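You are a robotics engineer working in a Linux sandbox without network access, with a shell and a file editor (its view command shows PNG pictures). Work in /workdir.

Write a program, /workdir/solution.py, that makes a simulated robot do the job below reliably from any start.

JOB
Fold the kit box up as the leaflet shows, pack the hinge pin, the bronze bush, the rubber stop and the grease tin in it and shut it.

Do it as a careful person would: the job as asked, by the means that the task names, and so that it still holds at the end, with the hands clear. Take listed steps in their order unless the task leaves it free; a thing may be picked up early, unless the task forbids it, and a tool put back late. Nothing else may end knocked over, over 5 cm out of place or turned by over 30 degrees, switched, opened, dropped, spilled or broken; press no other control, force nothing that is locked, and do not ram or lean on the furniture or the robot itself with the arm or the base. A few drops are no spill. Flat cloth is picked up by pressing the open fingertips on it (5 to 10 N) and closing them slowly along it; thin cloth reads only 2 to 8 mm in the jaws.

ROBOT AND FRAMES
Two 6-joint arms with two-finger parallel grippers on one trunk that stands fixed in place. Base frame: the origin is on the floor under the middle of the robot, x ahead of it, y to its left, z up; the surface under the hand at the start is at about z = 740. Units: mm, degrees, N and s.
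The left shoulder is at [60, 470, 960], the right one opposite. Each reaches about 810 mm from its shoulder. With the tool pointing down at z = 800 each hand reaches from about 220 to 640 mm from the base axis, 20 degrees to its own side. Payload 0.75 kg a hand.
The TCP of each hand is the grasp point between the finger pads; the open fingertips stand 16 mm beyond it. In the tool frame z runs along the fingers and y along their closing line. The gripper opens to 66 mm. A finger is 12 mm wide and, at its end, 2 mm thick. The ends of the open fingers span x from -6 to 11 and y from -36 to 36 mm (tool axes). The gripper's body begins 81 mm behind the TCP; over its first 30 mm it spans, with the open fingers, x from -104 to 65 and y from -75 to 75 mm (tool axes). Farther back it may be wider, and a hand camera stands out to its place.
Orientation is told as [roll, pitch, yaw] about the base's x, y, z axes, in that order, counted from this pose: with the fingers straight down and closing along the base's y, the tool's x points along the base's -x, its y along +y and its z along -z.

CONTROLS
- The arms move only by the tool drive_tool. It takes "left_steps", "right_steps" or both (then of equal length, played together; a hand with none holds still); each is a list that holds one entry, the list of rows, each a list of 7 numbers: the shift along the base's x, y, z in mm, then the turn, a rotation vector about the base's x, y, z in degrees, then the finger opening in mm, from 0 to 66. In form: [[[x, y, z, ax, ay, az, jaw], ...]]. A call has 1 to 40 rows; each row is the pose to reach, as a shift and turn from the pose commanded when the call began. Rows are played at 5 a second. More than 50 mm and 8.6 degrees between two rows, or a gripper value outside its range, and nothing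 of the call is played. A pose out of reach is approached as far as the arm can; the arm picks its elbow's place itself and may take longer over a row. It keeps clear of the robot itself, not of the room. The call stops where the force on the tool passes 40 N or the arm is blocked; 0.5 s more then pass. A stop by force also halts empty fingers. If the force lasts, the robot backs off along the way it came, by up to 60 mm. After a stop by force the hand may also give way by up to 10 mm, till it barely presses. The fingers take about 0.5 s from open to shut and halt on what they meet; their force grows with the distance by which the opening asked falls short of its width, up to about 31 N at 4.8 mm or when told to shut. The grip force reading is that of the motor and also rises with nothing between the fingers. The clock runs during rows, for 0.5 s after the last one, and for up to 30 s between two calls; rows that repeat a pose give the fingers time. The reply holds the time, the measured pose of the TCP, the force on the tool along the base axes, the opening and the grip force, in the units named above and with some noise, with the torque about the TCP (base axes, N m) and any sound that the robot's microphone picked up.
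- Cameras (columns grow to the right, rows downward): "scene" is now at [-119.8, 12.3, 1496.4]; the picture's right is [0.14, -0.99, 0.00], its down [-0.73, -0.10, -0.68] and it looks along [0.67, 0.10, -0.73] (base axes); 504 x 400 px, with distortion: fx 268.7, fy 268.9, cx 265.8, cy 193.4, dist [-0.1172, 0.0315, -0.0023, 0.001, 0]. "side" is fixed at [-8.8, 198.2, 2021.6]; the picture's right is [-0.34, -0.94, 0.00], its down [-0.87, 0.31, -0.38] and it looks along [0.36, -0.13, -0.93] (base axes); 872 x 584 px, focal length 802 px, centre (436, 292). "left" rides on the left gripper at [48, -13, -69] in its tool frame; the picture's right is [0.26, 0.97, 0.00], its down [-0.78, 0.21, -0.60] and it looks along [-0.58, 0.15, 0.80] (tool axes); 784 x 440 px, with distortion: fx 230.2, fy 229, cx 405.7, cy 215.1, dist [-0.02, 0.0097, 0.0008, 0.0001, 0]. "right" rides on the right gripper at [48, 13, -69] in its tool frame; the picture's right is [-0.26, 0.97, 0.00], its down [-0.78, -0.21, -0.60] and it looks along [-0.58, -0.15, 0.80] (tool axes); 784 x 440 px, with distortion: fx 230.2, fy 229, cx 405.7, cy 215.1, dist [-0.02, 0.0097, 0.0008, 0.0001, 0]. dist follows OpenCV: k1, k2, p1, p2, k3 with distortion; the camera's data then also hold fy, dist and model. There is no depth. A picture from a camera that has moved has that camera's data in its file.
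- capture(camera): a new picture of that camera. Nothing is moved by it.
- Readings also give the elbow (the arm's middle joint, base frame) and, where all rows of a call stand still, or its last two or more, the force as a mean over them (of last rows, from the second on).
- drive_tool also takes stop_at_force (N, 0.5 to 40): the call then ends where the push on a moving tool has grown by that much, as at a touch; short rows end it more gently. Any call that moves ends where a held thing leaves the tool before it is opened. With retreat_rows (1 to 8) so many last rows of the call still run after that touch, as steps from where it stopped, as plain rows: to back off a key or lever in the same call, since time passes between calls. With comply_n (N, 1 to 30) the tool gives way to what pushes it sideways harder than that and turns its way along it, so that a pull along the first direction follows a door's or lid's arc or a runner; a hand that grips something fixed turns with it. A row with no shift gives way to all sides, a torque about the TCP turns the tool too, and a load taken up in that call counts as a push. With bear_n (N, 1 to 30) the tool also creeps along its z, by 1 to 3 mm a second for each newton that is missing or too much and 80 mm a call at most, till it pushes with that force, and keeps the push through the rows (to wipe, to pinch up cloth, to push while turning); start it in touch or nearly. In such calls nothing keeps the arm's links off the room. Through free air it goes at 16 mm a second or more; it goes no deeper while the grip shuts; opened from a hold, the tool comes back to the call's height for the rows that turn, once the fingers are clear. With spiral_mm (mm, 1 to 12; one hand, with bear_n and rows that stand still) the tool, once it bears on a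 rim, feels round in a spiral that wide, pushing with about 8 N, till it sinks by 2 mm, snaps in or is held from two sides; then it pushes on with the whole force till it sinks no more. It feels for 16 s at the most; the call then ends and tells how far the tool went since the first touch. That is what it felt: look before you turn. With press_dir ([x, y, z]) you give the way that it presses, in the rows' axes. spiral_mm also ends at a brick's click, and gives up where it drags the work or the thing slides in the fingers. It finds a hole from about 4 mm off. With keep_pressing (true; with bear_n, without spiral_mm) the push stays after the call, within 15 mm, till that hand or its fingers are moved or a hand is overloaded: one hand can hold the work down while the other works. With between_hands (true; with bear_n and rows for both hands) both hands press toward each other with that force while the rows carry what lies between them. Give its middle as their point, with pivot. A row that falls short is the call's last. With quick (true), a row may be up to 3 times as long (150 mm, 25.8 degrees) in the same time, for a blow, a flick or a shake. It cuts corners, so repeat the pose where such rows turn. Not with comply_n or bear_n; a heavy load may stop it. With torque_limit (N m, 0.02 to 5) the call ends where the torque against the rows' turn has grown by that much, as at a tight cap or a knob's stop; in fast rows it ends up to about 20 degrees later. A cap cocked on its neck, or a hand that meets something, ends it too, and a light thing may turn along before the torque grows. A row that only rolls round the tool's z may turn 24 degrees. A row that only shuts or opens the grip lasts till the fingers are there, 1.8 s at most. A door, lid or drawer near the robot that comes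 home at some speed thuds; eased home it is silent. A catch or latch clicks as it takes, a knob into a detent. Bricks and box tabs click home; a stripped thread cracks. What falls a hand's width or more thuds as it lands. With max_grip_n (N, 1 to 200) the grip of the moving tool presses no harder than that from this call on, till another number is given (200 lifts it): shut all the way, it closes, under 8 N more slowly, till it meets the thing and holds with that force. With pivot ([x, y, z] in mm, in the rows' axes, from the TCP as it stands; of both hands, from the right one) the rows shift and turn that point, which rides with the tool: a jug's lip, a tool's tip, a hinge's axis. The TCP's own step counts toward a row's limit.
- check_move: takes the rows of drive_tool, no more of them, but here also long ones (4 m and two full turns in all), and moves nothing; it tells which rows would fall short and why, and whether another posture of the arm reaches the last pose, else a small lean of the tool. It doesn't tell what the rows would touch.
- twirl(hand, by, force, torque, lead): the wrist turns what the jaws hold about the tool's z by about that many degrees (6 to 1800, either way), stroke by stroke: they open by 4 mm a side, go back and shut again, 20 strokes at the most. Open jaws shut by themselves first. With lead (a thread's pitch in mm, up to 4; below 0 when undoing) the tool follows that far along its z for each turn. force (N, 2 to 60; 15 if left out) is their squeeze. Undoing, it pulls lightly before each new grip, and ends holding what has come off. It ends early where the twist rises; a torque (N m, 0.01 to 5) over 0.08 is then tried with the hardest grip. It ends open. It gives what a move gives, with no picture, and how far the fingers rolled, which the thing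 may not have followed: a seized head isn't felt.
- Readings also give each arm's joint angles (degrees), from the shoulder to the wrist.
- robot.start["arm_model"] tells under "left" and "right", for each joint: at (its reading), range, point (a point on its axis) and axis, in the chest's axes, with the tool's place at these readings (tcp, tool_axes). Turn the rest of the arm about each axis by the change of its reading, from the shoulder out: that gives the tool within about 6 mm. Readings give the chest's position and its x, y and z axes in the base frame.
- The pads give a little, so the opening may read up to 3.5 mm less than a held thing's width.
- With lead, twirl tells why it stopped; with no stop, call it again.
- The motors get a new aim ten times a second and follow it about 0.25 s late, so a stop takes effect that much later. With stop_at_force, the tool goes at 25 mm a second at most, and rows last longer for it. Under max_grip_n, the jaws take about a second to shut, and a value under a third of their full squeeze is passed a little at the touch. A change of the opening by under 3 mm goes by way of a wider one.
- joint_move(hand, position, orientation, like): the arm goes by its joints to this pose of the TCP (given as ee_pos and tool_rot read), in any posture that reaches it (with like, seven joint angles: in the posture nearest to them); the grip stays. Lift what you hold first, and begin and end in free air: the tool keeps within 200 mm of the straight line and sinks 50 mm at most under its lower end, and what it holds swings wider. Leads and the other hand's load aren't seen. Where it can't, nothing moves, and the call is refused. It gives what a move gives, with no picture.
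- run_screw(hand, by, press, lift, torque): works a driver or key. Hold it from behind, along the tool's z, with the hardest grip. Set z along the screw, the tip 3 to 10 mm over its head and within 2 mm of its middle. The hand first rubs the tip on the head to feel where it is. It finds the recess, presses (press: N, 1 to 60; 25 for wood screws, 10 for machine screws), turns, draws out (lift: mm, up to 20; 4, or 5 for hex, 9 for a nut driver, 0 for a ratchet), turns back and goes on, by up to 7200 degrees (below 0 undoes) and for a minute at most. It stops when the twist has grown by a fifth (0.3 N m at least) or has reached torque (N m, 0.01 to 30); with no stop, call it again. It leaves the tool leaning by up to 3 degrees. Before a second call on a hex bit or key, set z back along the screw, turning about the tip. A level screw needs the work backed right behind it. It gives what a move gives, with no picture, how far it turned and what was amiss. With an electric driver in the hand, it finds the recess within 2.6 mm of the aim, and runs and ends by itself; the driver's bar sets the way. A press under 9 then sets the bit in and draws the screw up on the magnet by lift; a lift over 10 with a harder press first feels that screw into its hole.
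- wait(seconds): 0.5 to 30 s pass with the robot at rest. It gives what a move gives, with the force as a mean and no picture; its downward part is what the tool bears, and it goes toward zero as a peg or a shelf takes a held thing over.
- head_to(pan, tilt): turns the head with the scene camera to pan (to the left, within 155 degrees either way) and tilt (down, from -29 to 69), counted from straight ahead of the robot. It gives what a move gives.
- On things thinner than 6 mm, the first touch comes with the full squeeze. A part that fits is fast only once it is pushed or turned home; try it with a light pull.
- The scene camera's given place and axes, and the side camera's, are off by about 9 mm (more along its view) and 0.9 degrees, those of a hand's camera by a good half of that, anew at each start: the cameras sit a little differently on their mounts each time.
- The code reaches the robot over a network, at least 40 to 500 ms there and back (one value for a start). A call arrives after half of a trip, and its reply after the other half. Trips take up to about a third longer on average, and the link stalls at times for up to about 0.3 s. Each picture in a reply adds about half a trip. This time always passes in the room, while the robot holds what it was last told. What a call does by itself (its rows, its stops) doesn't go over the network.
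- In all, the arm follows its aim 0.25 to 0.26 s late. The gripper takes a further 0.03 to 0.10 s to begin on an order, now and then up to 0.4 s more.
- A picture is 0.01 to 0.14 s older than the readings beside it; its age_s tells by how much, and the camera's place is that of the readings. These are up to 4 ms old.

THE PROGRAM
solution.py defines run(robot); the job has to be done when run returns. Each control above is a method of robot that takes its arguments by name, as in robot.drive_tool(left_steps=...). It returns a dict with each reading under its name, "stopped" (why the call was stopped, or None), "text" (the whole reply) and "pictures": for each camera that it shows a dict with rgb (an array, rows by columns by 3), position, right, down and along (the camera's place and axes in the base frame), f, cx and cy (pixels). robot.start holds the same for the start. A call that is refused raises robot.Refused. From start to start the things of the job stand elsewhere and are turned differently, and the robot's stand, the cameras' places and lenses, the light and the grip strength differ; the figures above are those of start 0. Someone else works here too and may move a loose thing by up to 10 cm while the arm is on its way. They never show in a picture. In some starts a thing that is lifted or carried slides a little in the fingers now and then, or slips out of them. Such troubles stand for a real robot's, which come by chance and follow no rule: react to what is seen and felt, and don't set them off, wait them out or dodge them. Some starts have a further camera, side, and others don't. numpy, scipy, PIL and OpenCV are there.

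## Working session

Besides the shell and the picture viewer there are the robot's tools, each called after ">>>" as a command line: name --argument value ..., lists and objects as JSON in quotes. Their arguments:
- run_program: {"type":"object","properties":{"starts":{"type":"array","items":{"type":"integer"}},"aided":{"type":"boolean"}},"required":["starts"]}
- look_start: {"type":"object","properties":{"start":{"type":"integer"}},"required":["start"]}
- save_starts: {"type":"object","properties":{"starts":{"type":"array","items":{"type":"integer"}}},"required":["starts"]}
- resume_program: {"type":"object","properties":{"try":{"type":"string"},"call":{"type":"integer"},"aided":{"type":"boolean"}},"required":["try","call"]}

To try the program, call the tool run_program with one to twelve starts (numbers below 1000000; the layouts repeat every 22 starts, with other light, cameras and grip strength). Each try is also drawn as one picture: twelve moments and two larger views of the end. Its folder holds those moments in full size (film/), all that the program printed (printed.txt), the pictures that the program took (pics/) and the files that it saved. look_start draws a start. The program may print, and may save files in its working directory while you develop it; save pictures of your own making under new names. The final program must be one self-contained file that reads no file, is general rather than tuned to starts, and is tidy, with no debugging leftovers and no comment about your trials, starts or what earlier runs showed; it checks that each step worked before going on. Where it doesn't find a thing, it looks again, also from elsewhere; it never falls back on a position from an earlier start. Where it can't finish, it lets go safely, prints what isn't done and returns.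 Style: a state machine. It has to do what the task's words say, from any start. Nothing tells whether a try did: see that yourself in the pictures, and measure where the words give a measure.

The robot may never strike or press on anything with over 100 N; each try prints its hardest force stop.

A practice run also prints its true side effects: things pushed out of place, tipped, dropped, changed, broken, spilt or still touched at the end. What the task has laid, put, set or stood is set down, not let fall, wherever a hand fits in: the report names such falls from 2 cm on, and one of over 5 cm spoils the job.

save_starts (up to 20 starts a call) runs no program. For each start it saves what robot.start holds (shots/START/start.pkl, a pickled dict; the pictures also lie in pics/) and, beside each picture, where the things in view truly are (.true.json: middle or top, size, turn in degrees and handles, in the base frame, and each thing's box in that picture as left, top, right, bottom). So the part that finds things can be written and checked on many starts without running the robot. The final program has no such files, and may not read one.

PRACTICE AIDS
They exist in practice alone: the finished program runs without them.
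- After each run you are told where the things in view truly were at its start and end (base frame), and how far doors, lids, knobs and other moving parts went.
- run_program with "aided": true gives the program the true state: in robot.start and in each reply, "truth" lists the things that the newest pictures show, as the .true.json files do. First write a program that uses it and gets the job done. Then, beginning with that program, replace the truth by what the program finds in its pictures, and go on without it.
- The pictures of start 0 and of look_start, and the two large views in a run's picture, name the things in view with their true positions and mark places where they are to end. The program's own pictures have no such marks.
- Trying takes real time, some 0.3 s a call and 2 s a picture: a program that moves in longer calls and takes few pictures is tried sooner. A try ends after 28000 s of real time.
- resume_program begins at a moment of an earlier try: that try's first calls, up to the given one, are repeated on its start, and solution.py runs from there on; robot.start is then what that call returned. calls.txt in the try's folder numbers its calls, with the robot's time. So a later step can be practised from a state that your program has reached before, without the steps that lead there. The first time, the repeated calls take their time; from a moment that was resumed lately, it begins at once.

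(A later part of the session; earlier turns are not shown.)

>>> run_program --starts '[79,80,81,82,83,84,85,86,87,88,89,90]'

```text
start 79: the program ran to its end; ended at 1343 s after 739 calls; force stops 0; side effects: none; picture: runs/065_start79/film.png
truly, at the start (base frame, mm): kit box middle [455.0, -110.0, 741.0], turned 5.0 degrees; hinge pin middle [421.0, -362.0, 750.0], turned 17.0 degrees; kit box inside top [455.0, -108.0, 743.0], turned 5.0 degrees; bronze bush middle [277.0, -309.0, 750.0], turned -140.0 degrees; rubber stop middle [362.0, 298.0, 750.0], turned -116.0 degrees; grease tin middle [318.0, 422.0, 750.0], turned -96.0 degrees; kit box left side middle [339.0, -121.0, 741.0], turned to 0.0 degrees (shut 90.0, open 0.0); kit box left front ear middle [349.0, -223.0, 741.0], turned to -0.0 degrees (shut 90.0, open 0.0); kit box left back ear middle [330.0, -20.0, 741.0], turned to 0.0 degrees (shut 90.0, open 0.0); kit box front wall middle [465.0, -210.0, 741.0], turned to -0.0 degrees (shut 90.0, open 0.0); kit box left lid wing middle [331.0, 80.0, 741.0], turned to 0.0 degrees (shut 90.0, open 0.0); kit box wall top middle [467.0, -238.0, 741.0], turned to -0.0 degrees (shut 90.0, open 0.0); kit box back wall middle [445.0, -9.0, 741.0], turned to -0.0 degrees (shut 90.0, open 0.0); kit box inner wall middle [470.0, -265.0, 741.0], turned to 0.0 degrees (shut 90.0, open 0.0); kit box lid middle [436.0, 87.0, 741.0], turned to 0.0 degrees (shut 90.0, open 0.0); kit box lid flap middle [427.0, 178.0, 741.0], turned to 0.0 degrees (shut 90.0, open 0.0)
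truly, at the end (base frame, mm): kit box middle [413.0, -51.0, 741.0], turned -6.0 degrees; hinge pin middle [387.0, -70.0, 753.0], turned -6.0 degrees; kit box inside top [413.0, -49.0, 743.0], turned -6.0 degrees; bronze bush middle [460.0, -85.0, 753.0], turned -62.0 degrees; rubber stop middle [385.0, -25.0, 753.0], turned -105.0 degrees; grease tin middle [459.0, -32.0, 753.0], turned -62.0 degrees; kit box wall top middle [405.0, -124.0, 791.0], turned to 80.4 degrees (shut 90.0, open 0.0); kit box front wall middle [405.0, -128.0, 766.0], turned to 89.5 degrees (shut 90.0, open 0.0); kit box inner wall middle [406.0, -121.0, 768.0], turned to 98.6 degrees (shut 90.0, open 0.0); kit box lid flap middle [406.0, -116.0, 765.0], turned to 85.3 degrees (shut 90.0, open 0.0); kit box left front ear middle [344.0, -118.0, 765.0], turned to 89.6 degrees (shut 90.0, open 0.0); kit box right front ear middle [467.0, -130.0, 766.0], turned to 89.6 degrees (shut 90.0, open 0.0); kit box lid middle [413.0, -44.0, 788.0], turned to 94.4 degrees (shut 90.0, open 0.0); kit box left lid wing middle [328.0, -38.0, 769.0], turned to 93.8 degrees (shut 90.0, open 0.0); kit box left side middle [322.0, -42.0, 766.0], turned to 91.4 degrees (shut 90.0, open 0.0); kit box right lid wing middle [499.0, -55.0, 769.0], turned to 93.2 degrees (shut 90.0, open 0.0)
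truly, parts that move: kit box left side turns from 90 (shut) to 0 (open) degrees: 0 at the start, 0 to 160.3 on the way, 91.4 at the end; kit box left front ear turns from 90 (shut) to 0 (open) degrees: -0 at the start, -76.9 to 156.4 on the way, 89.6 at the end; kit box left back ear turns from 90 (shut) to 0 (open) degrees: 0 at the start, -76.8 to 163.8 on the way, 89.9 at the end; kit box front wall turns from 90 (shut) to 0 (open) degrees: -0 at the start, -0.2 to 90.5 on the way, 89.5 at the end; kit box left lid wing turns from 90 (shut) to 0 (open) degrees: 0 at the start, 0 to 172 on the way, 93.8 at the end; kit box wall top turns from 90 (shut) to 0 (open) degrees: -0 at the start, -0 to 97.5 on the way, 80.4 at the end; kit box back wall turns from 90 (shut) to 0 (open) degrees: -0 at the start, -1.4 to 90.7 on the way, 87.6 at the end; kit box inner wall turns from 90 (shut) to 0 (open) degrees: 0 at the start, 0 to 109.7 on the way, 98.6 at the end
bronze bush packed: the fingers missed the bronze bush

start 80: the program ran to its end; ended at 1635 s after 751 calls; force stops 0; side effects: none; picture: runs/065_start80/film.png
truly, at the start (base frame, mm): kit box middle [472.0, -21.0, 741.0], turned 18.0 degrees; hinge pin middle [555.0, -426.0, 750.0], turned 171.0 degrees; kit box inside top [472.0, -19.0, 743.0], turned 18.0 degrees; bronze bush middle [596.0, -300.0, 750.0], turned -120.0 degrees; rubber stop middle [516.0, 381.0, 750.0], turned 170.0 degrees; grease tin middle [666.0, 254.0, 750.0], turned 144.0 degrees; kit box left lid wing middle [309.0, 136.0, 741.0], turned to 0.0 degrees (shut 90.0, open 0.0); kit box left front ear middle [395.0, -155.0, 741.0], turned to -0.0 degrees (shut 90.0, open 0.0); kit box left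 back ear middle [331.0, 38.0, 741.0], turned to 0.0 degrees (shut 90.0, open 0.0); kit box left side middle [362.0, -57.0, 741.0], turned to 0.0 degrees (shut 90.0, open 0.0); kit box lid middle [410.0, 166.0, 741.0], turned to 0.0 degrees (shut 90.0, open 0.0); kit box back wall middle [441.0, 75.0, 741.0], turned to -0.0 degrees (shut 90.0, open 0.0); kit box lid flap middle [382.0, 253.0, 741.0], turned to 0.0 degrees (shut 90.0, open 0.0); kit box front wall middle [504.0, -117.0, 741.0], turned to -0.0 degrees (shut 90.0, open 0.0); kit box wall top middle [513.0, -144.0, 741.0], turned to -0.0 degrees (shut 90.0, open 0.0); kit box inner wall middle [522.0, -170.0, 741.0], turned to -0.0 degrees (shut 90.0, open 0.0)
truly, at the end (base frame, mm): kit box middle [412.0, -48.0, 741.0], turned 1.0 degrees; hinge pin middle [391.0, -83.0, 753.0], turned -179.0 degrees; kit box inside top [412.0, -46.0, 743.0], turned 1.0 degrees; bronze bush middle [465.0, -77.0, 753.0], turned -175.0 degrees; rubber stop middle [382.0, -28.0, 753.0], turned 80.0 degrees; grease tin middle [450.0, -22.0, 753.0], turned 87.0 degrees; kit box wall top middle [413.0, -121.0, 791.0], turned to 79.8 degrees (shut 90.0, open 0.0); kit box front wall middle [413.0, -124.0, 766.0], turned to 89.5 degrees (shut 90.0, open 0.0); kit box left front ear middle [351.0, -122.0, 765.0], turned to 89.6 degrees (shut 90.0, open 0.0); kit box inner wall middle [413.0, -117.0, 768.0], turned to 99.2 degrees (shut 90.0, open 0.0); kit box lid flap middle [413.0, -113.0, 768.0], turned to 86.3 degrees (shut 90.0, open 0.0); kit box right front ear middle [475.0, -120.0, 766.0], turned to 89.6 degrees (shut 90.0, open 0.0); kit box lid middle [412.0, -41.0, 789.0], turned to 93.4 degrees (shut 90.0,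 open 0.0); kit box left lid wing middle [326.0, -45.0, 771.0], turned to 94.5 degrees (shut 90.0, open 0.0); kit box left side middle [321.0, -49.0, 766.0], turned to 91.4 degrees (shut 90.0, open 0.0); kit box back wall middle [411.0, 30.0, 766.0], turned to 87.5 degrees (shut 90.0, open 0.0)
truly, parts that move: kit box left lid wing turns from 90 (shut) to 0 (open) degrees: 0 at the start, -0.2 to 172 on the way, 94.5 at the end; kit box left front ear turns from 90 (shut) to 0 (open) degrees: -0 at the start, -75.3 to 156.1 on the way, 89.6 at the end; kit box left back ear turns from 90 (shut) to 0 (open) degrees: 0 at the start, -75.2 to 165.8 on the way, 90.6 at the end; kit box left side turns from 90 (shut) to 0 (open) degrees: 0 at the start, 0 to 159.8 on the way, 91.4 at the end; kit box lid turns from 90 (shut) to 0 (open) degrees: 0 at the start, -2.3 to 93.4 on the way, 93.4 at the end; kit box back wall turns from 90 (shut) to 0 (open) degrees: -0 at the start, -1.1 to 90.8 on the way, 87.5 at the end; kit box lid flap turns from 90 (shut) to 0 (open) degrees: 0 at the start, -13.8 to 106.3 on the way, 86.3 at the end; kit box front wall turns from 90 (shut) to 0 (open) degrees: -0 at the start, -0.2 to 90.5 on the way, 89.5 at the end
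rubber stop packed: the fingers missed the rubber stop

start 81: the program ran to its end; ended at 1475 s after 724 calls; force stops 0; side effects: none; picture: runs/065_start81/film.png
truly, at the start (base frame, mm): kit box middle [444.0, -2.0, 741.0], turned 7.0 degrees; hinge pin middle [511.0, -447.0, 750.0], turned 6.0 degrees; kit box inside top [443.0, 0.0, 743.0], turned 7.0 degrees; bronze bush middle [581.0, -298.0, 750.0], turned -167.0 degrees; rubber stop middle [392.0, 365.0, 750.0], turned -19.0 degrees; grease tin middle [634.0, 233.0, 750.0], turned -178.0 degrees; kit box left back ear middle [316.0, 85.0, 741.0], turned to 0.0 degrees (shut 90.0, open 0.0); kit box left lid wing middle [315.0, 185.0, 741.0], turned to 0.0 degrees (shut 90.0, open 0.0); kit box back wall middle [432.0, 99.0, 741.0], turned to -0.0 degrees (shut 90.0, open 0.0); kit box left front ear middle [341.0, -117.0, 741.0], turned to -0.0 degrees (shut 90.0, open 0.0); kit box lid middle [420.0, 194.0, 741.0], turned to 0.0 degrees (shut 90.0, open 0.0); kit box left side middle [328.0, -15.0, 741.0], turned to 0.0 degrees (shut 90.0, open 0.0); kit box wall top middle [459.0, -130.0, 741.0], turned to -0.0 degrees (shut 90.0, open 0.0); kit box front wall middle [456.0, -102.0, 741.0], turned to -0.0 degrees (shut 90.0, open 0.0); kit box inner wall middle [462.0, -157.0, 741.0], turned to -0.0 degrees (shut 90.0, open 0.0); kit box lid flap middle [409.0, 285.0, 741.0], turned to 0.0 degrees (shut 90.0, open 0.0)
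truly, at the end (base frame, mm): kit box middle [398.0, -53.0, 741.0], turned 1.0 degrees; hinge pin middle [375.0, -74.0, 753.0], turned 2.0 degrees; kit box inside top [398.0, -52.0, 743.0], turned 1.0 degrees; bronze bush middle [447.0, -80.0, 753.0], turned 128.0 degrees; rubber stop middle [367.0, -33.0, 753.0], turned -98.0 degrees; grease tin middle [433.0, -23.0, 753.0], turned 123.0 degrees; kit box wall top middle [400.0, -127.0, 791.0], turned to 80.1 degrees (shut 90.0, open 0.0); kit box front wall middle [400.0, -130.0, 766.0], turned to 89.5 degrees (shut 90.0, open 0.0); kit box inner wall middle [400.0, -123.0, 768.0], turned to 99.0 degrees (shut 90.0, open 0.0); kit box lid flap middle [399.0, -119.0, 770.0], turned to 87.0 degrees (shut 90.0, open 0.0); kit box left front ear middle [338.0, -128.0, 765.0], turned to 89.6 degrees (shut 90.0, open 0.0); kit box right front ear middle [462.0, -125.0, 766.0], turned to 89.6 degrees (shut 90.0, open 0.0); kit box lid middle [398.0, -46.0, 790.0], turned to 92.6 degrees (shut 90.0, open 0.0); kit box left lid wing middle [313.0, -52.0, 772.0], turned to 97.0 degrees (shut 90.0, open 0.0); kit box left side middle [307.0, -56.0, 766.0], turned to 91.4 degrees (shut 90.0, open 0.0); kit box right lid wing middle [482.0, -47.0, 772.0], turned to 97.1 degrees (shut 90.0, open 0.0)
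truly, parts that move: kit box left back ear turns from 90 (shut) to 0 (open) degrees: 0 at the start, -72.3 to 169.3 on the way, 91.8 at the end; kit box left lid wing turns from 90 (shut) to 0 (open) degrees: 0 at the start, 0 to 172 on the way, 97 at the end; kit box back wall turns from 90 (shut) to 0 (open) degrees: -0 at the start, -1 to 90.8 on the way, 87.6 at the end; kit box left front ear turns from 90 (shut) to 0 (open) degrees: -0 at the start, -72.3 to 155.7 on the way, 89.6 at the end; kit box lid turns from 90 (shut) to 0 (open) degrees: 0 at the start, -2.2 to 92.6 on the way, 92.6 at the end; kit box left side turns from 90 (shut) to 0 (open) degrees: 0 at the start, 0 to 158.9 on the way, 91.4 at the end; kit box wall top turns from 90 (shut) to 0 (open) degrees: -0 at the start, -0 to 97.2 on the way, 80.1 at the end; kit box front wall turns from 90 (shut) to 0 (open) degrees: -0 at the start, -0.2 to 90.6 on the way, 89.5 at the end
bronze bush packed: the fingers missed the bronze bush

start 82: the program ran to its end; ended at 1415 s after 742 calls; force stops 0; side effects: none; picture: runs/065_start82/film.png
truly, at the start (base frame, mm): kit box middle [433.0, 60.0, 741.0], turned 33.0 degrees; hinge pin middle [381.0, -380.0, 750.0], turned -134.0 degrees; kit box inside top [432.0, 62.0, 743.0], turned 33.0 degrees; bronze bush middle [405.0, -274.0, 750.0], turned -77.0 degrees; rubber stop middle [564.0, 367.0, 750.0], turned -166.0 degrees; grease tin middle [372.0, 421.0, 750.0], turned 127.0 degrees; kit box back wall middle [379.0, 146.0, 741.0], turned to -0.0 degrees (shut 90.0, open 0.0); kit box lid middle [327.0, 227.0, 741.0], turned to -0.0 degrees (shut 90.0, open 0.0); kit box right lid wing middle [414.0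, 286.0, 741.0], turned to 0.0 degrees (shut 90.0, open 0.0); kit box right back ear middle [477.0, 208.0, 741.0], turned to 0.0 degrees (shut 90.0, open 0.0); kit box left lid wing middle [236.0, 172.0, 741.0], turned to 0.0 degrees (shut 90.0, open 0.0); kit box left back ear middle [281.0, 83.0, 741.0], turned to 0.0 degrees (shut 90.0, open 0.0); kit box lid flap middle [278.0, 304.0, 741.0], turned to 0.0 degrees (shut 90.0, open 0.0); kit box left front ear middle [391.0, -89.0, 741.0], turned to -0.0 degrees (shut 90.0, open 0.0); kit box right side middle [531.0, 123.0, 741.0], turned to 0.0 degrees (shut 90.0, open 0.0); kit box left side middle [335.0, -2.0, 741.0], turned to 0.0 degrees (shut 90.0, open 0.0)
truly, at the end (base frame, mm): kit box middle [398.0, -60.0, 741.0], turned 1.0 degrees; hinge pin middle [373.0, -84.0, 753.0], turned 1.0 degrees; kit box inside top [397.0, -58.0, 743.0], turned 1.0 degrees; bronze bush middle [446.0, -87.0, 753.0], turned -84.0 degrees; rubber stop middle [367.0, -39.0, 753.0], turned 80.0 degrees; grease tin middle [436.0, -36.0, 753.0], turned -52.0 degrees; kit box wall top middle [399.0, -134.0, 791.0], turned to 80.7 degrees (shut 90.0, open 0.0); kit box front wall middle [399.0, -137.0, 766.0], turned to 89.5 degrees (shut 90.0, open 0.0); kit box inner wall middle [399.0, -130.0, 767.0], turned to 98.4 degrees (shut 90.0, open 0.0); kit box lid flap middle [399.0, -125.0, 768.0], turned to 86.1 degrees (shut 90.0, open 0.0); kit box left front ear middle [338.0, -135.0, 765.0], turned to 89.6 degrees (shut 90.0, open 0.0); kit box right front ear middle [462.0, -132.0, 766.0], turned to 89.6 degrees (shut 90.0, open 0.0); kit box lid middle [397.0, -53.0, 789.0], turned to 93.6 degrees (shut 90.0, open 0.0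); kit box left lid wing middle [312.0, -58.0, 770.0], turned to 93.3 degrees (shut 90.0, open 0.0); kit box left side middle [306.0, -62.0, 766.0], turned to 91.0 degrees (shut 90.0, open 0.0); kit box right lid wing middle [484.0, -54.0, 770.0], turned to 92.1 degrees (shut 90.0, open 0.0)
truly, parts that move: kit box back wall turns from 90 (shut) to 0 (open) degrees: -0 at the start, -1.2 to 90.8 on the way, 87.5 at the end; kit box lid turns from 90 (shut) to 0 (open) degrees: -0 at the start, -1.9 to 93.6 on the way, 93.6 at the end; kit box right lid wing turns from 90 (shut) to 0 (open) degrees: 0 at the start, 0 to 172 on the way, 92.1 at the end; kit box right back ear turns from 90 (shut) to 0 (open) degrees: 0 at the start, -28.8 to 161 on the way, 89.4 at the end; kit box left lid wing turns from 90 (shut) to 0 (open) degrees: 0 at the start, 0 to 172 on the way, 93.3 at the end; kit box left back ear turns from 90 (shut) to 0 (open) degrees: 0 at the start, -75.5 to 165.2 on the way, 89.6 at the end; kit box lid flap turns from 90 (shut) to 0 (open) degrees: 0 at the start, -14 to 112.9 on the way, 86.1 at the end; kit box left front ear turns from 90 (shut) to 0 (open) degrees: -0 at the start, -75.6 to 155.5 on the way, 89.6 at the end

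start 83: the program ran to its end; ended at 1292 s after 693 calls; force stops 0; side effects: none; picture: runs/065_start83/film.png
truly, at the start (base frame, mm): kit box middle [422.0, -96.0, 741.0], turned -11.0 degrees; hinge pin middle [602.0, -361.0, 750.0], turned -100.0 degrees; kit box inside top [422.0, -95.0, 743.0], turned -11.0 degrees; bronze bush middle [276.0, -284.0, 750.0], turned -59.0 degrees; rubber stop middle [245.0, 283.0, 750.0], turned -42.0 degrees; grease tin middle [366.0, 317.0, 750.0], turned 29.0 degrees; kit box left lid wing middle [357.0, 120.0, 741.0], turned to 0.0 degrees (shut 90.0, open 0.0); kit box left back ear middle [328.0, 25.0, 741.0], turned to 0.0 degrees (shut 90.0, open 0.0); kit box wall top middle [397.0, -223.0, 741.0], turned to -0.0 degrees (shut 90.0, open 0.0); kit box front wall middle [403.0, -196.0, 741.0], turned to -0.0 degrees (shut 90.0, open 0.0); kit box inner wall middle [392.0, -250.0, 741.0], turned to -0.0 degrees (shut 90.0, open 0.0); kit box lid middle [460.0, 97.0, 741.0], turned to 0.0 degrees (shut 90.0, open 0.0); kit box back wall middle [441.0, 3.0, 741.0], turned to -0.0 degrees (shut 90.0, open 0.0); kit box right front ear middle [516.0, -219.0, 741.0], turned to -0.0 degrees (shut 90.0, open 0.0); kit box lid flap middle [477.0, 187.0, 741.0], turned to 0.0 degrees (shut 90.0, open 0.0); kit box left front ear middle [289.0, -175.0, 741.0], turned to -0.0 degrees (shut 90.0, open 0.0)
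truly, at the end (base frame, mm): kit box middle [397.0, -50.0, 741.0], turned -3.0 degrees; hinge pin middle [373.0, -83.0, 753.0], turned 177.0 degrees; kit box inside top [397.0, -49.0, 743.0], turned -3.0 degrees; bronze bush middle [445.0, -83.0, 753.0], turned 62.0 degrees; rubber stop middle [373.0, -26.0, 753.0], turned 106.0 degrees; grease tin middle [438.0, -28.0, 753.0], turned -134.0 degrees; kit box wall top middle [392.0, -124.0, 791.0], turned to 80.1 degrees (shut 90.0, open 0.0); kit box front wall middle [392.0, -127.0, 766.0], turned to 89.5 degrees (shut 90.0, open 0.0); kit box inner wall middle [392.0, -120.0, 768.0], turned to 98.9 degrees (shut 90.0, open 0.0); kit box lid flap middle [393.0, -115.0, 767.0], turned to 85.8 degrees (shut 90.0, open 0.0); kit box left front ear middle [330.0, -120.0, 766.0], turned to 89.6 degrees (shut 90.0, open 0.0); kit box lid middle [397.0, -43.0, 789.0], turned to 93.9 degrees (shut 90.0, open 0.0); kit box left lid wing middle [312.0, -41.0, 770.0], turned to 96.1 degrees (shut 90.0, open 0.0); kit box right lid wing middle [482.0, -51.0, 770.0], turned to 96.5 degrees (shut 90.0, open 0.0); kit box left side middle [305.0, -45.0, 766.0], turned to 89.5 degrees (shut 90.0, open 0.0); kit box back wall middle [401.0, 27.0, 766.0], turned to 87.6 degrees (shut 90.0, open 0.0)
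truly, parts that move: kit box left lid wing turns from 90 (shut) to 0 (open) degrees: 0 at the start, 0 to 172 on the way, 96.1 at the end; kit box left back ear turns from 90 (shut) to 0 (open) degrees: 0 at the start, -62.2 to 165 on the way, 89.4 at the end; kit box wall top turns from 90 (shut) to 0 (open) degrees: -0 at the start, -0 to 97.6 on the way, 80.1 at the end; kit box front wall turns from 90 (shut) to 0 (open) degrees: -0 at the start, -0.2 to 90.5 on the way, 89.5 at the end; kit box inner wall turns from 90 (shut) to 0 (open) degrees: -0 at the start, -0 to 109.5 on the way, 98.9 at the end; kit box lid turns from 90 (shut) to 0 (open) degrees: 0 at the start, -2.1 to 93.9 on the way, 93.9 at the end; kit box back wall turns from 90 (shut) to 0 (open) degrees: -0 at the start, -1 to 90.7 on the way, 87.6 at the end; kit box right front ear turns from 90 (shut) to 0 (open) degrees: -0 at the start, -29.6 to 154.4 on the way, 89.6 at the end
bronze bush packed: the bronze bush is not where it was

start 84: the program ran to its end; ended at 1318 s after 709 calls; force stops 1, the hardest at 40 N; side effects: none; picture: runs/065_start84/film.png
truly, at the start (base frame, mm): kit box middle [461.0, -161.0, 741.0], turned -11.0 degrees; hinge pin middle [489.0, -408.0, 750.0], turned 77.0 degrees; kit box inside top [461.0, -160.0, 743.0], turned -11.0 degrees; bronze bush middle [355.0, -462.0, 750.0], turned -87.0 degrees; rubber stop middle [401.0, 284.0, 750.0], turned 104.0 degrees; grease tin middle [587.0, 324.0, 750.0], turned 159.0 degrees; kit box left lid wing middle [395.0, 55.0, 741.0], turned to 0.0 degrees (shut 90.0, open 0.0); kit box left back ear middle [366.0, -41.0, 741.0], turned to 0.0 degrees (shut 90.0, open 0.0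); kit box lid middle [498.0, 32.0, 741.0], turned to 0.0 degrees (shut 90.0, open 0.0); kit box lid flap middle [515.0, 122.0, 741.0], turned to 0.0 degrees (shut 90.0, open 0.0); kit box left front ear middle [327.0, -240.0, 741.0], turned to -0.0 degrees (shut 90.0, open 0.0); kit box back wall middle [480.0, -62.0, 741.0], turned to -0.0 degrees (shut 90.0, open 0.0); kit box left side middle [347.0, -139.0, 741.0], turned to 0.0 degrees (shut 90.0, open 0.0); kit box front wall middle [442.0, -261.0, 741.0], turned to -0.0 degrees (shut 90.0, open 0.0); kit box wall top middle [436.0, -288.0, 741.0], turned to -0.0 degrees (shut 90.0, open 0.0); kit box inner wall middle [431.0, -315.0, 741.0], turned to -0.0 degrees (shut 90.0, open 0.0)
truly, at the end (base frame, mm): kit box middle [408.0, -60.0, 741.0], turned -4.0 degrees; kit box inside top [408.0, -58.0, 743.0], turned -4.0 degrees; bronze bush middle [454.0, -96.0, 753.0], turned 62.0 degrees; rubber stop middle [377.0, -34.0, 753.0], turned 77.0 degrees; grease tin middle [450.0, -38.0, 753.0], turned 55.0 degrees; kit box wall top middle [402.0, -133.0, 791.0], turned to 79.4 degrees (shut 90.0, open 0.0); kit box front wall middle [402.0, -136.0, 766.0], turned to 89.5 degrees (shut 90.0, open 0.0); kit box inner wall middle [403.0, -129.0, 768.0], turned to 99.6 degrees (shut 90.0, open 0.0); kit box lid flap middle [403.0, -125.0, 767.0], turned to 85.8 degrees (shut 90.0, open 0.0); kit box left front ear middle [341.0, -128.0, 765.0], turned to 89.6 degrees (shut 90.0, open 0.0); kit box right front ear middle [464.0, -138.0, 766.0], turned to 89.6 degrees (shut 90.0, open 0.0); kit box lid middle [408.0, -53.0, 789.0], turned to 93.9 degrees (shut 90.0, open 0.0); kit box left lid wing middle [323.0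, -49.0, 770.0], turned to 95.6 degrees (shut 90.0, open 0.0); kit box left side middle [317.0, -53.0, 766.0], turned to 91.4 degrees (shut 90.0, open 0.0); kit box right lid wing middle [494.0, -62.0, 770.0], turned to 93.5 degrees (shut 90.0, open 0.0); kit box right side middle [499.0, -67.0, 766.0], turned to 89.8 degrees (shut 90.0, open 0.0)
truly, parts that move: kit box left lid wing turns from 90 (shut) to 0 (open) degrees: 0 at the start, 0 to 172 on the way, 95.6 at the end; kit box left back ear turns from 90 (shut) to 0 (open) degrees: 0 at the start, -72 to 163.7 on the way, 89.6 at the end; kit box lid turns from 90 (shut) to 0 (open) degrees: 0 at the start, -2.6 to 93.9 on the way, 93.9 at the end; kit box lid flap turns from 90 (shut) to 0 (open) degrees: 0 at the start, -13.5 to 105.2 on the way, 85.8 at the end; kit box left front ear turns from 90 (shut) to 0 (open) degrees: -0 at the start, -72 to 156.3 on the way, 89.6 at the end; kit box back wall turns from 90 (shut) to 0 (open) degrees: -0 at the start, -0.2 to 90.7 on the way, 87.5 at the end; kit box left side turns from 90 (shut) to 0 (open) degrees: 0 at the start, 0 to 158.8 on the way, 91.4 at the end; kit box front wall turns from 90 (shut) to 0 (open) degrees: -0 at the start, -0.2 to 90.5 on the way, 89.5 at the end
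near side loosened: stopped in row 2 (right hand): the force on the tool passed its limit at 40 N (the readings are from after the stop); the commanded pose is now the measured one

start 85: the program ran to its end; ended at 1591 s after 700 calls; force stops 0; side effects: none; picture: runs/065_start85/film.png
truly, at the start (base frame, mm): kit box middle [421.0, -23.0, 741.0], turned 19.0 degrees; hinge pin middle [378.0, -327.0, 750.0], turned 41.0 degrees; kit box inside top [421.0, -21.0, 743.0], turned 19.0 degrees; bronze bush middle [553.0, -295.0, 750.0], turned -148.0 degrees; rubber stop middle [337.0, 354.0, 750.0], turned 42.0 degrees; grease tin middle [583.0, 248.0, 750.0], turned -33.0 degrees; kit box left front ear middle [346.0, -158.0, 741.0], turned to -0.0 degrees (shut 90.0, open 0.0); kit box left side middle [312.0, -61.0, 741.0], turned to 0.0 degrees (shut 90.0, open 0.0); kit box front wall middle [455.0, -118.0, 741.0], turned to -0.0 degrees (shut 90.0, open 0.0); kit box left back ear middle [278.0, 34.0, 741.0], turned to 0.0 degrees (shut 90.0, open 0.0); kit box left lid wing middle [255.0, 131.0, 741.0], turned to 0.0 degrees (shut 90.0, open 0.0); kit box wall top middle [464.0, -145.0, 741.0], turned to -0.0 degrees (shut 90.0, open 0.0); kit box inner wall middle [473.0, -170.0, 741.0], turned to 0.0 degrees (shut 90.0, open 0.0); kit box back wall middle [388.0, 73.0, 741.0], turned to -0.0 degrees (shut 90.0, open 0.0); kit box lid middle [356.0, 163.0, 741.0], turned to 0.0 degrees (shut 90.0, open 0.0); kit box lid flap middle [325.0, 250.0, 741.0], turned to 0.0 degrees (shut 90.0, open 0.0)
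truly, at the end (base frame, mm): kit box middle [404.0, -60.0, 741.0], turned 0.0 degrees; hinge pin middle [379.0, -93.0, 753.0], turned 179.0 degrees; kit box inside top [404.0, -58.0, 743.0], turned 0.0 degrees; bronze bush middle [455.0, -89.0, 753.0], turned -175.0 degrees; rubber stop middle [371.0, -36.0, 753.0], turned 81.0 degrees; grease tin middle [444.0, -35.0, 753.0], turned -72.0 degrees; kit box wall top middle [404.0, -133.0, 791.0], turned to 80.1 degrees (shut 90.0, open 0.0); kit box front wall middle [404.0, -137.0, 766.0], turned to 89.5 degrees (shut 90.0, open 0.0); kit box inner wall middle [404.0, -130.0, 768.0], turned to 99.0 degrees (shut 90.0, open 0.0); kit box left front ear middle [343.0, -134.0, 765.0], turned to 89.6 degrees (shut 90.0, open 0.0); kit box lid flap middle [404.0, -125.0, 766.0], turned to 85.7 degrees (shut 90.0, open 0.0); kit box right front ear middle [467.0, -133.0, 766.0], turned to 89.6 degrees (shut 90.0, open 0.0); kit box lid middle [404.0, -53.0, 788.0], turned to 94.0 degrees (shut 90.0, open 0.0); kit box left lid wing middle [319.0, -56.0, 770.0], turned to 97.3 degrees (shut 90.0, open 0.0); kit box left side middle [313.0, -61.0, 766.0], turned to 91.3 degrees (shut 90.0, open 0.0); kit box right lid wing middle [488.0, -55.0, 770.0], turned to 96.9 degrees (shut 90.0, open 0.0)
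truly, parts that move: kit box left front ear turns from 90 (shut) to 0 (open) degrees: -0 at the start, -72.9 to 154.9 on the way, 89.6 at the end; kit box left side turns from 90 (shut) to 0 (open) degrees: 0 at the start, 0 to 159 on the way, 91.3 at the end; kit box front wall turns from 90 (shut) to 0 (open) degrees: -0 at the start, -0.2 to 90.5 on the way, 89.5 at the end; kit box left back ear turns from 90 (shut) to 0 (open) degrees: 0 at the start, -72.8 to 164 on the way, 91 at the end; kit box left lid wing turns from 90 (shut) to 0 (open) degrees: 0 at the start, 0 to 172 on the way, 97.3 at the end; kit box wall top turns from 90 (shut) to 0 (open) degrees: -0 at the start, -0 to 97.4 on the way, 80.1 at the end; kit box inner wall turns from 90 (shut) to 0 (open) degrees: 0 at the start, 0 to 110.1 on the way, 99 at the end; kit box back wall turns from 90 (shut) to 0 (open) degrees: -0 at the start, -1.2 to 90.8 on the way, 87.6 at the end

start 86: the program ran to its end; ended at 1503 s after 752 calls; force stops 0; side effects: none; picture: runs/065_start86/film.png
truly, at the start (base frame, mm): kit box middle [443.0, -7.0, 741.0], turned 16.0 degrees; hinge pin middle [480.0, -330.0, 750.0], turned 53.0 degrees; kit box inside top [442.0, -5.0, 743.0], turned 16.0 degrees; bronze bush middle [382.0, -311.0, 750.0], turned 24.0 degrees; rubber stop middle [565.0, 316.0, 750.0], turned 19.0 degrees; grease tin middle [488.0, 349.0, 750.0], turned 110.0 degrees; kit box lid middle [387.0, 182.0, 741.0], turned to -0.0 degrees (shut 90.0, open 0.0); kit box lid flap middle [362.0, 270.0, 741.0], turned to 0.0 degrees (shut 90.0, open 0.0); kit box left lid wing middle [285.0, 156.0, 741.0], turned to 0.0 degrees (shut 90.0, open 0.0); kit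 box back wall middle [414.0, 90.0, 741.0], turned to -0.0 degrees (shut 90.0, open 0.0); kit box right lid wing middle [488.0, 215.0, 741.0], turned to 0.0 degrees (shut 90.0, open 0.0); kit box left back ear middle [303.0, 57.0, 741.0], turned to 0.0 degrees (shut 90.0, open 0.0); kit box right back ear middle [526.0, 123.0, 741.0], turned to 0.0 degrees (shut 90.0, open 0.0); kit box left front ear middle [361.0, -138.0, 741.0], turned to -0.0 degrees (shut 90.0, open 0.0); kit box left side middle [331.0, -40.0, 741.0], turned to 0.0 degrees (shut 90.0, open 0.0); kit box front wall middle [471.0, -104.0, 741.0], turned to -0.0 degrees (shut 90.0, open 0.0)
truly, at the end (base frame, mm): kit box middle [410.0, -59.0, 741.0], turned 2.0 degrees; hinge pin middle [385.0, -81.0, 753.0], turned 2.0 degrees; kit box inside top [410.0, -57.0, 743.0], turned 2.0 degrees; rubber stop middle [374.0, -33.0, 753.0], turned -97.0 degrees; grease tin middle [449.0, -33.0, 753.0], turned -28.0 degrees; kit box wall top middle [413.0, -132.0, 790.0], turned to 94.0 degrees (shut 90.0, open 0.0); kit box front wall middle [413.0, -136.0, 766.0], turned to 89.4 degrees (shut 90.0, open 0.0); kit box left front ear middle [351.0, -135.0, 766.0], turned to 89.6 degrees (shut 90.0, open 0.0); kit box inner wall middle [413.0, -129.0, 766.0], turned to 85.1 degrees (shut 90.0, open 0.0); kit box lid flap middle [413.0, -124.0, 766.0], turned to 85.7 degrees (shut 90.0, open 0.0); kit box right front ear middle [475.0, -130.0, 766.0], turned to 89.6 degrees (shut 90.0, open 0.0); kit box lid middle [410.0, -52.0, 789.0], turned to 94.0 degrees (shut 90.0, open 0.0); kit box left lid wing middle [325.0, -58.0, 770.0], turned to 95.1 degrees (shut 90.0, open 0.0); kit box left side middle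 [319.0, -63.0, 766.0], turned to 90.5 degrees (shut 90.0, open 0.0); kit box right lid wing middle [495.0, -51.0, 770.0], turned to 95.9 degrees (shut 90.0, open 0.0); kit box right side middle [502.0, -55.0, 766.0], turned to 89.7 degrees (shut 90.0, open 0.0)
truly, parts that move: kit box lid turns from 90 (shut) to 0 (open) degrees: -0 at the start, -3.6 to 94 on the way, 94 at the end; kit box lid flap turns from 90 (shut) to 0 (open) degrees: 0 at the start, -14.4 to 112.5 on the way, 85.7 at the end; kit box left lid wing turns from 90 (shut) to 0 (open) degrees: 0 at the start, 0 to 172 on the way, 95.1 at the end; kit box back wall turns from 90 (shut) to 0 (open) degrees: -0 at the start, -0 to 90.8 on the way, 87.5 at the end; kit box right lid wing turns from 90 (shut) to 0 (open) degrees: 0 at the start, -0.1 to 172 on the way, 95.9 at the end; kit box left back ear turns from 90 (shut) to 0 (open) degrees: 0 at the start, -76.8 to 165.8 on the way, 89.5 at the end; kit box right back ear turns from 90 (shut) to 0 (open) degrees: 0 at the start, -32.2 to 161.7 on the way, 89.4 at the end; kit box left front ear turns from 90 (shut) to 0 (open) degrees: -0 at the start, -76.9 to 152.3 on the way, 89.6 at the end
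bronze bush packed: the bronze bush is not where it was

start 87: the program ran to its end; ended at 1457 s after 702 calls; force stops 0; side effects: none; picture: runs/065_start87/film.png
truly, at the start (base frame, mm): kit box middle [458.0, -141.0, 741.0], turned -2.0 degrees; hinge pin middle [474.0, -462.0, 750.0], turned -102.0 degrees; kit box inside top [458.0, -140.0, 743.0], turned -2.0 degrees; bronze bush middle [336.0, -355.0, 750.0], turned -35.0 degrees; rubber stop middle [322.0, 239.0, 750.0], turned 115.0 degrees; grease tin middle [585.0, 230.0, 750.0], turned -144.0 degrees; kit box left lid wing middle [358.0, 62.0, 741.0], turned to 0.0 degrees (shut 90.0, open 0.0); kit box left back ear middle [345.0, -37.0, 741.0], turned to 0.0 degrees (shut 90.0, open 0.0); kit box lid middle [464.0, 56.0, 741.0], turned to 0.0 degrees (shut 90.0, open 0.0); kit box lid flap middle [466.0, 147.0, 741.0], turned to 0.0 degrees (shut 90.0, open 0.0); kit box back wall middle [461.0, -40.0, 741.0], turned to -0.0 degrees (shut 90.0, open 0.0); kit box left front ear middle [339.0, -240.0, 741.0], turned to -0.0 degrees (shut 90.0, open 0.0); kit box inner wall middle [453.0, -298.0, 741.0], turned to -0.0 degrees (shut 90.0, open 0.0); kit box wall top middle [454.0, -271.0, 741.0], turned to -0.0 degrees (shut 90.0, open 0.0); kit box front wall middle [455.0, -243.0, 741.0], turned to -0.0 degrees (shut 90.0, open 0.0); kit box left side middle [342.0, -138.0, 741.0], turned to 0.0 degrees (shut 90.0, open 0.0)
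truly, at the end (base frame, mm): kit box middle [418.0, -55.0, 741.0], turned -4.0 degrees; hinge pin middle [386.0, -77.0, 753.0], turned -3.0 degrees; kit box inside top [418.0, -53.0, 743.0], turned -4.0 degrees; bronze bush middle [465.0, -89.0, 753.0], turned 82.0 degrees; rubber stop middle [389.0, -28.0, 753.0], turned 77.0 degrees; grease tin middle [457.0, -32.0, 753.0], turned -147.0 degrees; kit box wall top middle [414.0, -128.0, 791.0], turned to 81.0 degrees (shut 90.0, open 0.0); kit box front wall middle [413.0, -131.0, 766.0], turned to 89.5 degrees (shut 90.0, open 0.0); kit box inner wall middle [414.0, -124.0, 767.0], turned to 98.1 degrees (shut 90.0, open 0.0); kit box left front ear middle [352.0, -124.0, 765.0], turned to 89.6 degrees (shut 90.0, open 0.0); kit box lid flap middle [414.0, -120.0, 765.0], turned to 85.3 degrees (shut 90.0, open 0.0); kit box right front ear middle [476.0, -132.0, 766.0], turned to 89.6 degrees (shut 90.0, open 0.0); kit box lid middle [419.0, -48.0, 788.0], turned to 94.4 degrees (shut 90.0, open 0.0); kit box left lid wing middle [334.0, -45.0, 769.0], turned to 96.6 degrees (shut 90.0, open 0.0); kit box left side middle [327.0, -49.0, 766.0], turned to 91.3 degrees (shut 90.0, open 0.0); kit box right lid wing middle [504.0, -55.0, 769.0], turned to 95.5 degrees (shut 90.0, open 0.0)
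truly, parts that move: kit box left lid wing turns from 90 (shut) to 0 (open) degrees: 0 at the start, 0 to 172 on the way, 96.6 at the end; kit box left back ear turns from 90 (shut) to 0 (open) degrees: 0 at the start, -74.6 to 163.8 on the way, 89.5 at the end; kit box lid turns from 90 (shut) to 0 (open) degrees: 0 at the start, -1.9 to 94.4 on the way, 94.4 at the end; kit box lid flap turns from 90 (shut) to 0 (open) degrees: 0 at the start, -13 to 110.3 on the way, 85.3 at the end; kit box back wall turns from 90 (shut) to 0 (open) degrees: -0 at the start, -1 to 90.7 on the way, 87.6 at the end; kit box left front ear turns from 90 (shut) to 0 (open) degrees: -0 at the start, -74.7 to 157.4 on the way, 89.6 at the end; kit box inner wall turns from 90 (shut) to 0 (open) degrees: -0 at the start, -0 to 104.4 on the way, 98.1 at the end; kit box wall top turns from 90 (shut) to 0 (open) degrees: -0 at the start, -0 to 97.4 on the way, 81 at the end
room made for folding: the fingers missed the rubber stop

start 88: the program ran to its end; ended at 1667 s after 776 calls; force stops 0; side effects: none; picture: runs/065_start88/film.png
truly, at the start (base frame, mm): kit box middle [475.0, -29.0, 741.0], turned -8.0 degrees; hinge pin middle [400.0, -307.0, 750.0], turned 39.0 degrees; kit box inside top [476.0, -27.0, 743.0], turned -8.0 degrees; bronze bush middle [646.0, -242.0, 750.0], turned 161.0 degrees; rubber stop middle [330.0, 223.0, 750.0], turned 170.0 degrees; grease tin middle [393.0, 342.0, 750.0], turned 23.0 degrees; kit box left front ear middle [347.0, -115.0, 741.0], turned to -0.0 degrees (shut 90.0, open 0.0); kit box wall top middle [458.0, -157.0, 741.0], turned to -0.0 degrees (shut 90.0, open 0.0); kit box front wall middle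 [462.0, -130.0, 741.0], turned to -0.0 degrees (shut 90.0, open 0.0); kit box inner wall middle [454.0, -184.0, 741.0], turned to -0.0 degrees (shut 90.0, open 0.0); kit box left side middle [360.0, -14.0, 741.0], turned to 0.0 degrees (shut 90.0, open 0.0); kit box right front ear middle [577.0, -146.0, 741.0], turned to -0.0 degrees (shut 90.0, open 0.0); kit box left back ear middle [374.0, 86.0, 741.0], turned to 0.0 degrees (shut 90.0, open 0.0); kit box left lid wing middle [397.0, 183.0, 741.0], turned to 0.0 degrees (shut 90.0, open 0.0); kit box right side middle [590.0, -45.0, 741.0], turned to 0.0 degrees (shut 90.0, open 0.0); kit box back wall middle [489.0, 71.0, 741.0], turned to -0.0 degrees (shut 90.0, open 0.0)
truly, at the end (base frame, mm): kit box middle [410.0, -63.0, 741.0], turned -2.0 degrees; kit box inside top [410.0, -61.0, 743.0], turned -2.0 degrees; bronze bush middle [459.0, -92.0, 753.0], turned 95.0 degrees; rubber stop middle [380.0, -39.0, 753.0], turned 77.0 degrees; grease tin middle [450.0, -38.0, 753.0], turned 122.0 degrees; kit box wall top middle [407.0, -136.0, 791.0], turned to 80.7 degrees (shut 90.0, open 0.0); kit box front wall middle [406.0, -139.0, 766.0], turned to 89.5 degrees (shut 90.0, open 0.0); kit box inner wall middle [407.0, -132.0, 767.0], turned to 98.4 degrees (shut 90.0, open 0.0); kit box left front ear middle [345.0, -134.0, 765.0], turned to 89.6 degrees (shut 90.0, open 0.0); kit box lid flap middle [407.0, -128.0, 766.0], turned to 85.8 degrees (shut 90.0, open 0.0); kit box right front ear middle [469.0, -139.0, 766.0], turned to 89.6 degrees (shut 90.0, open 0.0); kit box lid middle [410.0, -56.0, 788.0], turned to 93.9 degrees (shut 90.0, open 0.0); kit box left lid wing middle [325.0, -55.0, 770.0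], turned to 95.6 degrees (shut 90.0, open 0.0); kit box left side middle [319.0, -59.0, 766.0], turned to 91.4 degrees (shut 90.0, open 0.0); kit box right lid wing middle [495.0, -62.0, 770.0], turned to 95.0 degrees (shut 90.0, open 0.0); kit box right side middle [501.0, -67.0, 766.0], turned to 89.6 degrees (shut 90.0, open 0.0)
truly, parts that move: kit box left front ear turns from 90 (shut) to 0 (open) degrees: -0 at the start, -72.6 to 156.9 on the way, 89.6 at the end; kit box wall top turns from 90 (shut) to 0 (open) degrees: -0 at the start, -0 to 99.3 on the way, 80.7 at the end; kit box front wall turns from 90 (shut) to 0 (open) degrees: -0 at the start, -0.2 to 90.6 on the way, 89.5 at the end; kit box inner wall turns from 90 (shut) to 0 (open) degrees: -0 at the start, -0 to 109.2 on the way, 98.4 at the end; kit box left side turns from 90 (shut) to 0 (open) degrees: 0 at the start, 0 to 159 on the way, 91.4 at the end; kit box right front ear turns from 90 (shut) to 0 (open) degrees: -0 at the start, -37.2 to 155.2 on the way, 89.6 at the end; kit box left back ear turns from 90 (shut) to 0 (open) degrees: 0 at the start, -72.5 to 165.2 on the way, 92.5 at the end; kit box left lid wing turns from 90 (shut) to 0 (open) degrees: 0 at the start, 0 to 172 on the way, 95.6 at the end
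room made for folding: the fingers missed the rubber stop
room made for folding: stopped in row 2 (right hand): the held thing left the tool; the commanded pose is now the measured one

start 89: the program ran to its end; ended at 1266 s after 683 calls; force stops 0; side effects: none; picture: runs/065_start89/film.png
truly, at the start (base frame, mm): kit box middle [339.0, 95.0, 741.0], turned -179.0 degrees; hinge pin middle [336.0, -328.0, 750.0], turned -95.0 degrees; kit box inside top [339.0, 93.0, 743.0], turned -179.0 degrees; bronze bush middle [517.0, -478.0, 750.0], turned -160.0 degrees; rubber stop middle [550.0, 382.0, 750.0], turned 63.0 degrees; grease tin middle [422.0, 355.0, 750.0], turned 14.0 degrees; kit box inner wall middle [336.0, 252.0, 741.0], turned to 0.0 degrees (shut 90.0, open 0.0); kit box left front ear middle [453.0, 199.0, 741.0], turned to -0.0 degrees (shut 90.0, open 0.0); kit box wall top middle [337.0, 224.0, 741.0], turned to -0.0 degrees (shut 90.0, open 0.0); kit box front wall middle [337.0, 196.0, 741.0], turned to -0.0 degrees (shut 90.0, open 0.0); kit box right lid wing middle [236.0, -107.0, 741.0], turned to 0.0 degrees (shut 90.0, open 0.0); kit box lid middle [341.0, -102.0, 741.0], turned to 0.0 degrees (shut 90.0, open 0.0); kit box right back ear middle [224.0, -7.0, 741.0], turned to 0.0 degrees (shut 90.0, open 0.0); kit box left side middle [455.0, 97.0, 741.0], turned to 0.0 degrees (shut 90.0, open 0.0); kit box back wall middle [340.0, -6.0, 741.0], turned to -0.0 degrees (shut 90.0, open 0.0); kit box right front ear middle [221.0, 196.0, 741.0], turned to -0.0 degrees (shut 90.0, open 0.0)
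truly, at the end (base frame, mm): kit box middle [408.0, 55.0, 741.0], turned -177.0 degrees; hinge pin middle [382.0, 27.0, 753.0], turned 3.0 degrees; bronze bush middle [461.0, 27.0, 753.0], turned -136.0 degrees; rubber stop middle [378.0, 82.0, 753.0], turned -96.0 degrees; grease tin middle [446.0, 80.0, 753.0], turned -2.0 degrees; kit box wall top middle [404.0, 128.0, 791.0], turned to 79.7 degrees (shut 90.0, open 0.0); kit box front wall middle [404.0, 131.0, 766.0], turned to 89.5 degrees (shut 90.0, open 0.0); kit box inner wall middle [404.0, 124.0, 768.0], turned to 99.3 degrees (shut 90.0, open 0.0); kit box lid flap middle [404.0, 120.0, 768.0], turned to 86.4 degrees (shut 90.0, open 0.0); kit box right front ear middle [342.0, 125.0, 765.0], turned to 89.6 degrees (shut 90.0, open 0.0); kit box left front ear middle [466.0, 131.0, 766.0], turned to 89.6 degrees (shut 90.0, open 0.0); kit box lid middle [408.0, 48.0, 789.0], turned to 93.3 degrees (shut 90.0, open 0.0); kit box right lid wing middle [322.0, 46.0, 771.0], turned to 92.6 degrees (shut 90.0, open 0.0); kit box right side middle [317.0, 50.0, 766.0], turned to 91.3 degrees (shut 90.0, open 0.0); kit box left lid wing middle [495.0, 55.0, 771.0], turned to 90.1 degrees (shut 90.0, open 0.0); kit box left side middle [499.0, 60.0, 766.0], turned to 89.4 degrees (shut 90.0, open 0.0)
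truly, parts that move: kit box inner wall turns from 90 (shut) to 0 (open) degrees: 0 at the start, 0 to 109.2 on the way, 99.3 at the end; kit box left front ear turns from 90 (shut) to 0 (open) degrees: -0 at the start, -31.6 to 154.6 on the way, 89.6 at the end; kit box wall top turns from 90 (shut) to 0 (open) degrees: -0 at the start, -0 to 97.7 on the way, 79.7 at the end; kit box front wall turns from 90 (shut) to 0 (open) degrees: -0 at the start, -0.2 to 90.6 on the way, 89.5 at the end; kit box right lid wing turns from 90 (shut) to 0 (open) degrees: 0 at the start, 0 to 172 on the way, 92.6 at the end; kit box lid turns from 90 (shut) to 0 (open) degrees: 0 at the start, -2.3 to 93.3 on the way, 93.3 at the end; kit box right back ear turns from 90 (shut) to 0 (open) degrees: 0 at the start, -74.7 to 166.1 on the way, 90.1 at the end; kit box left side turns from 90 (shut) to 0 (open) degrees: 0 at the start, 0 to 147.6 on the way, 89.4 at the end

start 90: the program ran to its end; ended at 1570 s after 761 calls; force stops 0; side effects: none; picture: runs/065_start90/film.png
truly, at the start (base frame, mm): kit box middle [383.0, -41.0, 741.0], turned 164.0 degrees; hinge pin middle [456.0, -492.0, 750.0], turned 55.0 degrees; kit box inside top [383.0, -43.0, 743.0], turned 164.0 degrees; bronze bush middle [521.0, -273.0, 750.0], turned -136.0 degrees; rubber stop middle [490.0, 270.0, 750.0], turned 56.0 degrees; grease tin middle [381.0, 247.0, 750.0], turned 94.0 degrees; kit box right front ear middle [299.0, 89.0, 741.0], turned to -0.0 degrees (shut 90.0, open 0.0); kit box front wall middle [411.0, 56.0, 741.0], turned to -0.0 degrees (shut 90.0, open 0.0); kit box wall top middle [418.0, 83.0, 741.0], turned to -0.0 degrees (shut 90.0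, open 0.0); kit box inner wall middle [426.0, 109.0, 741.0], turned to -0.0 degrees (shut 90.0, open 0.0); kit box right side middle [271.0, -10.0, 741.0], turned to -0.0 degrees (shut 90.0, open 0.0); kit box lid middle [329.0, -231.0, 741.0], turned to -0.0 degrees (shut 90.0, open 0.0); kit box back wall middle [355.0, -139.0, 741.0], turned to -0.0 degrees (shut 90.0, open 0.0); kit box left lid wing middle [430.0, -263.0, 741.0], turned to 0.0 degrees (shut 90.0, open 0.0); kit box left back ear middle [467.0, -170.0, 741.0], turned to 0.0 degrees (shut 90.0, open 0.0); kit box left front ear middle [523.0, 26.0, 741.0], turned to -0.0 degrees (shut 90.0, open 0.0)
truly, at the end (base frame, mm): kit box middle [400.0, 67.0, 741.0], turned 179.0 degrees; hinge pin middle [371.0, 44.0, 753.0], turned 1.0 degrees; kit box inside top [400.0, 66.0, 743.0], turned 179.0 degrees; grease tin middle [441.0, 91.0, 753.0], turned 13.0 degrees; kit box wall top middle [402.0, 141.0, 791.0], turned to 80.2 degrees (shut 90.0, open 0.0); kit box front wall middle [402.0, 144.0, 766.0], turned to 89.5 degrees (shut 90.0, open 0.0); kit box inner wall middle [402.0, 137.0, 768.0], turned to 98.9 degrees (shut 90.0, open 0.0); kit box lid flap middle [401.0, 132.0, 767.0], turned to 86.0 degrees (shut 90.0, open 0.0); kit box right front ear middle [340.0, 142.0, 765.0], turned to 89.6 degrees (shut 90.0, open 0.0); kit box left front ear middle [464.0, 139.0, 766.0], turned to 89.6 degrees (shut 90.0, open 0.0); kit box lid middle [400.0, 60.0, 789.0], turned to 93.7 degrees (shut 90.0, open 0.0); kit box right lid wing middle [315.0, 64.0, 770.0], turned to 95.7 degrees (shut 90.0, open 0.0); kit box right side middle [309.0, 69.0, 766.0], turned to 91.4 degrees (shut 90.0,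 open 0.0); kit box left lid wing middle [485.0, 61.0, 770.0], turned to 95.9 degrees (shut 90.0, open 0.0); kit box left side middle [492.0, 66.0, 766.0], turned to 89.5 degrees (shut 90.0, open 0.0); kit box back wall middle [399.0, -10.0, 766.0], turned to 87.5 degrees (shut 90.0, open 0.0)
truly, parts that move: kit box right front ear turns from 90 (shut) to 0 (open) degrees: -0 at the start, -73.4 to 155 on the way, 89.6 at the end; kit box front wall turns from 90 (shut) to 0 (open) degrees: -0 at the start, -0.2 to 90.5 on the way, 89.5 at the end; kit box wall top turns from 90 (shut) to 0 (open) degrees: -0 at the start, -0 to 97.5 on the way, 80.2 at the end; kit box inner wall turns from 90 (shut) to 0 (open) degrees: -0 at the start, -0 to 109.8 on the way, 98.9 at the end; kit box right side turns from 90 (shut) to 0 (open) degrees: -0 at the start, -0 to 159.2 on the way, 91.4 at the end; kit box lid turns from 90 (shut) to 0 (open) degrees: -0 at the start, -2.3 to 93.7 on the way, 93.7 at the end; kit box back wall turns from 90 (shut) to 0 (open) degrees: -0 at the start, -1.1 to 90.8 on the way, 87.5 at the end; kit box left lid wing turns from 90 (shut) to 0 (open) degrees: 0 at the start, 0 to 172 on the way, 95.9 at the end
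```

```bash
cd /workdir && cp solution.py bak/solution_065.py && cp -r src bak/src_065 && cat exp/ends.py && python3 exp/ends.py 065 && cat runs/065_*/printed.txt | cut -c1-120
```

```text
# unaided run: box before shutting and at the end, from the scene camera
import cv2,numpy as np,glob,sys,os,json
T=[]
for d in sorted(glob.glob(f'/workdir/runs/{sys.argv[1]}*')):
    f=sorted(glob.glob(d+'/pics/*_scene.png'),key=lambda f:int(os.path.basename(f).split('_')[0])); col=[]
    for x in (f[-4],f[-1]):
        c=json.load(open(x[:-3]+'json')); p=np.array([415,0,760])-c['position']; z=p@c['along']
        im=cv2.getRectSubPix(cv2.imread(x),(int(c['f']*.42),int(c['f']*.28)),(c['cx']+c['f']*(p@c['right'])/z,c['cy']+c['f']*(p@c['down'])/z))
        col.append(cv2.resize(im,(270,180),interpolation=2))
    im=np.vstack(col); cv2.putText(im,d.split('start')[1],(2,16),0,.6,(0,255,0),2); T.append(im)
T+=[T[0]*0]*(-len(T)%6); cv2.imwrite('/tmp/a.png',np.vstack([np.hstack(T[i:i+6]) for i in range(0,len(T),6)]))
bronze bush packed: the fingers missed the bronze bush
rubber stop packed: the fingers missed the rubber stop
bronze bush packed: the fingers missed the bronze bush
bronze bush packed: the bronze bush is not where it was
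near side loosened: stopped in row 2 (right hand): the force on the tool passed its limit at 40 N (the readings are from
bronze bush packed: the bronze bush is not where it was
room made for folding: the fingers missed the rubber stop
room made for folding: the fingers missed the rubber stop
room made for folding: stopped in row 2 (right hand): the held thing left the tool; the commanded pose is now the measur
```

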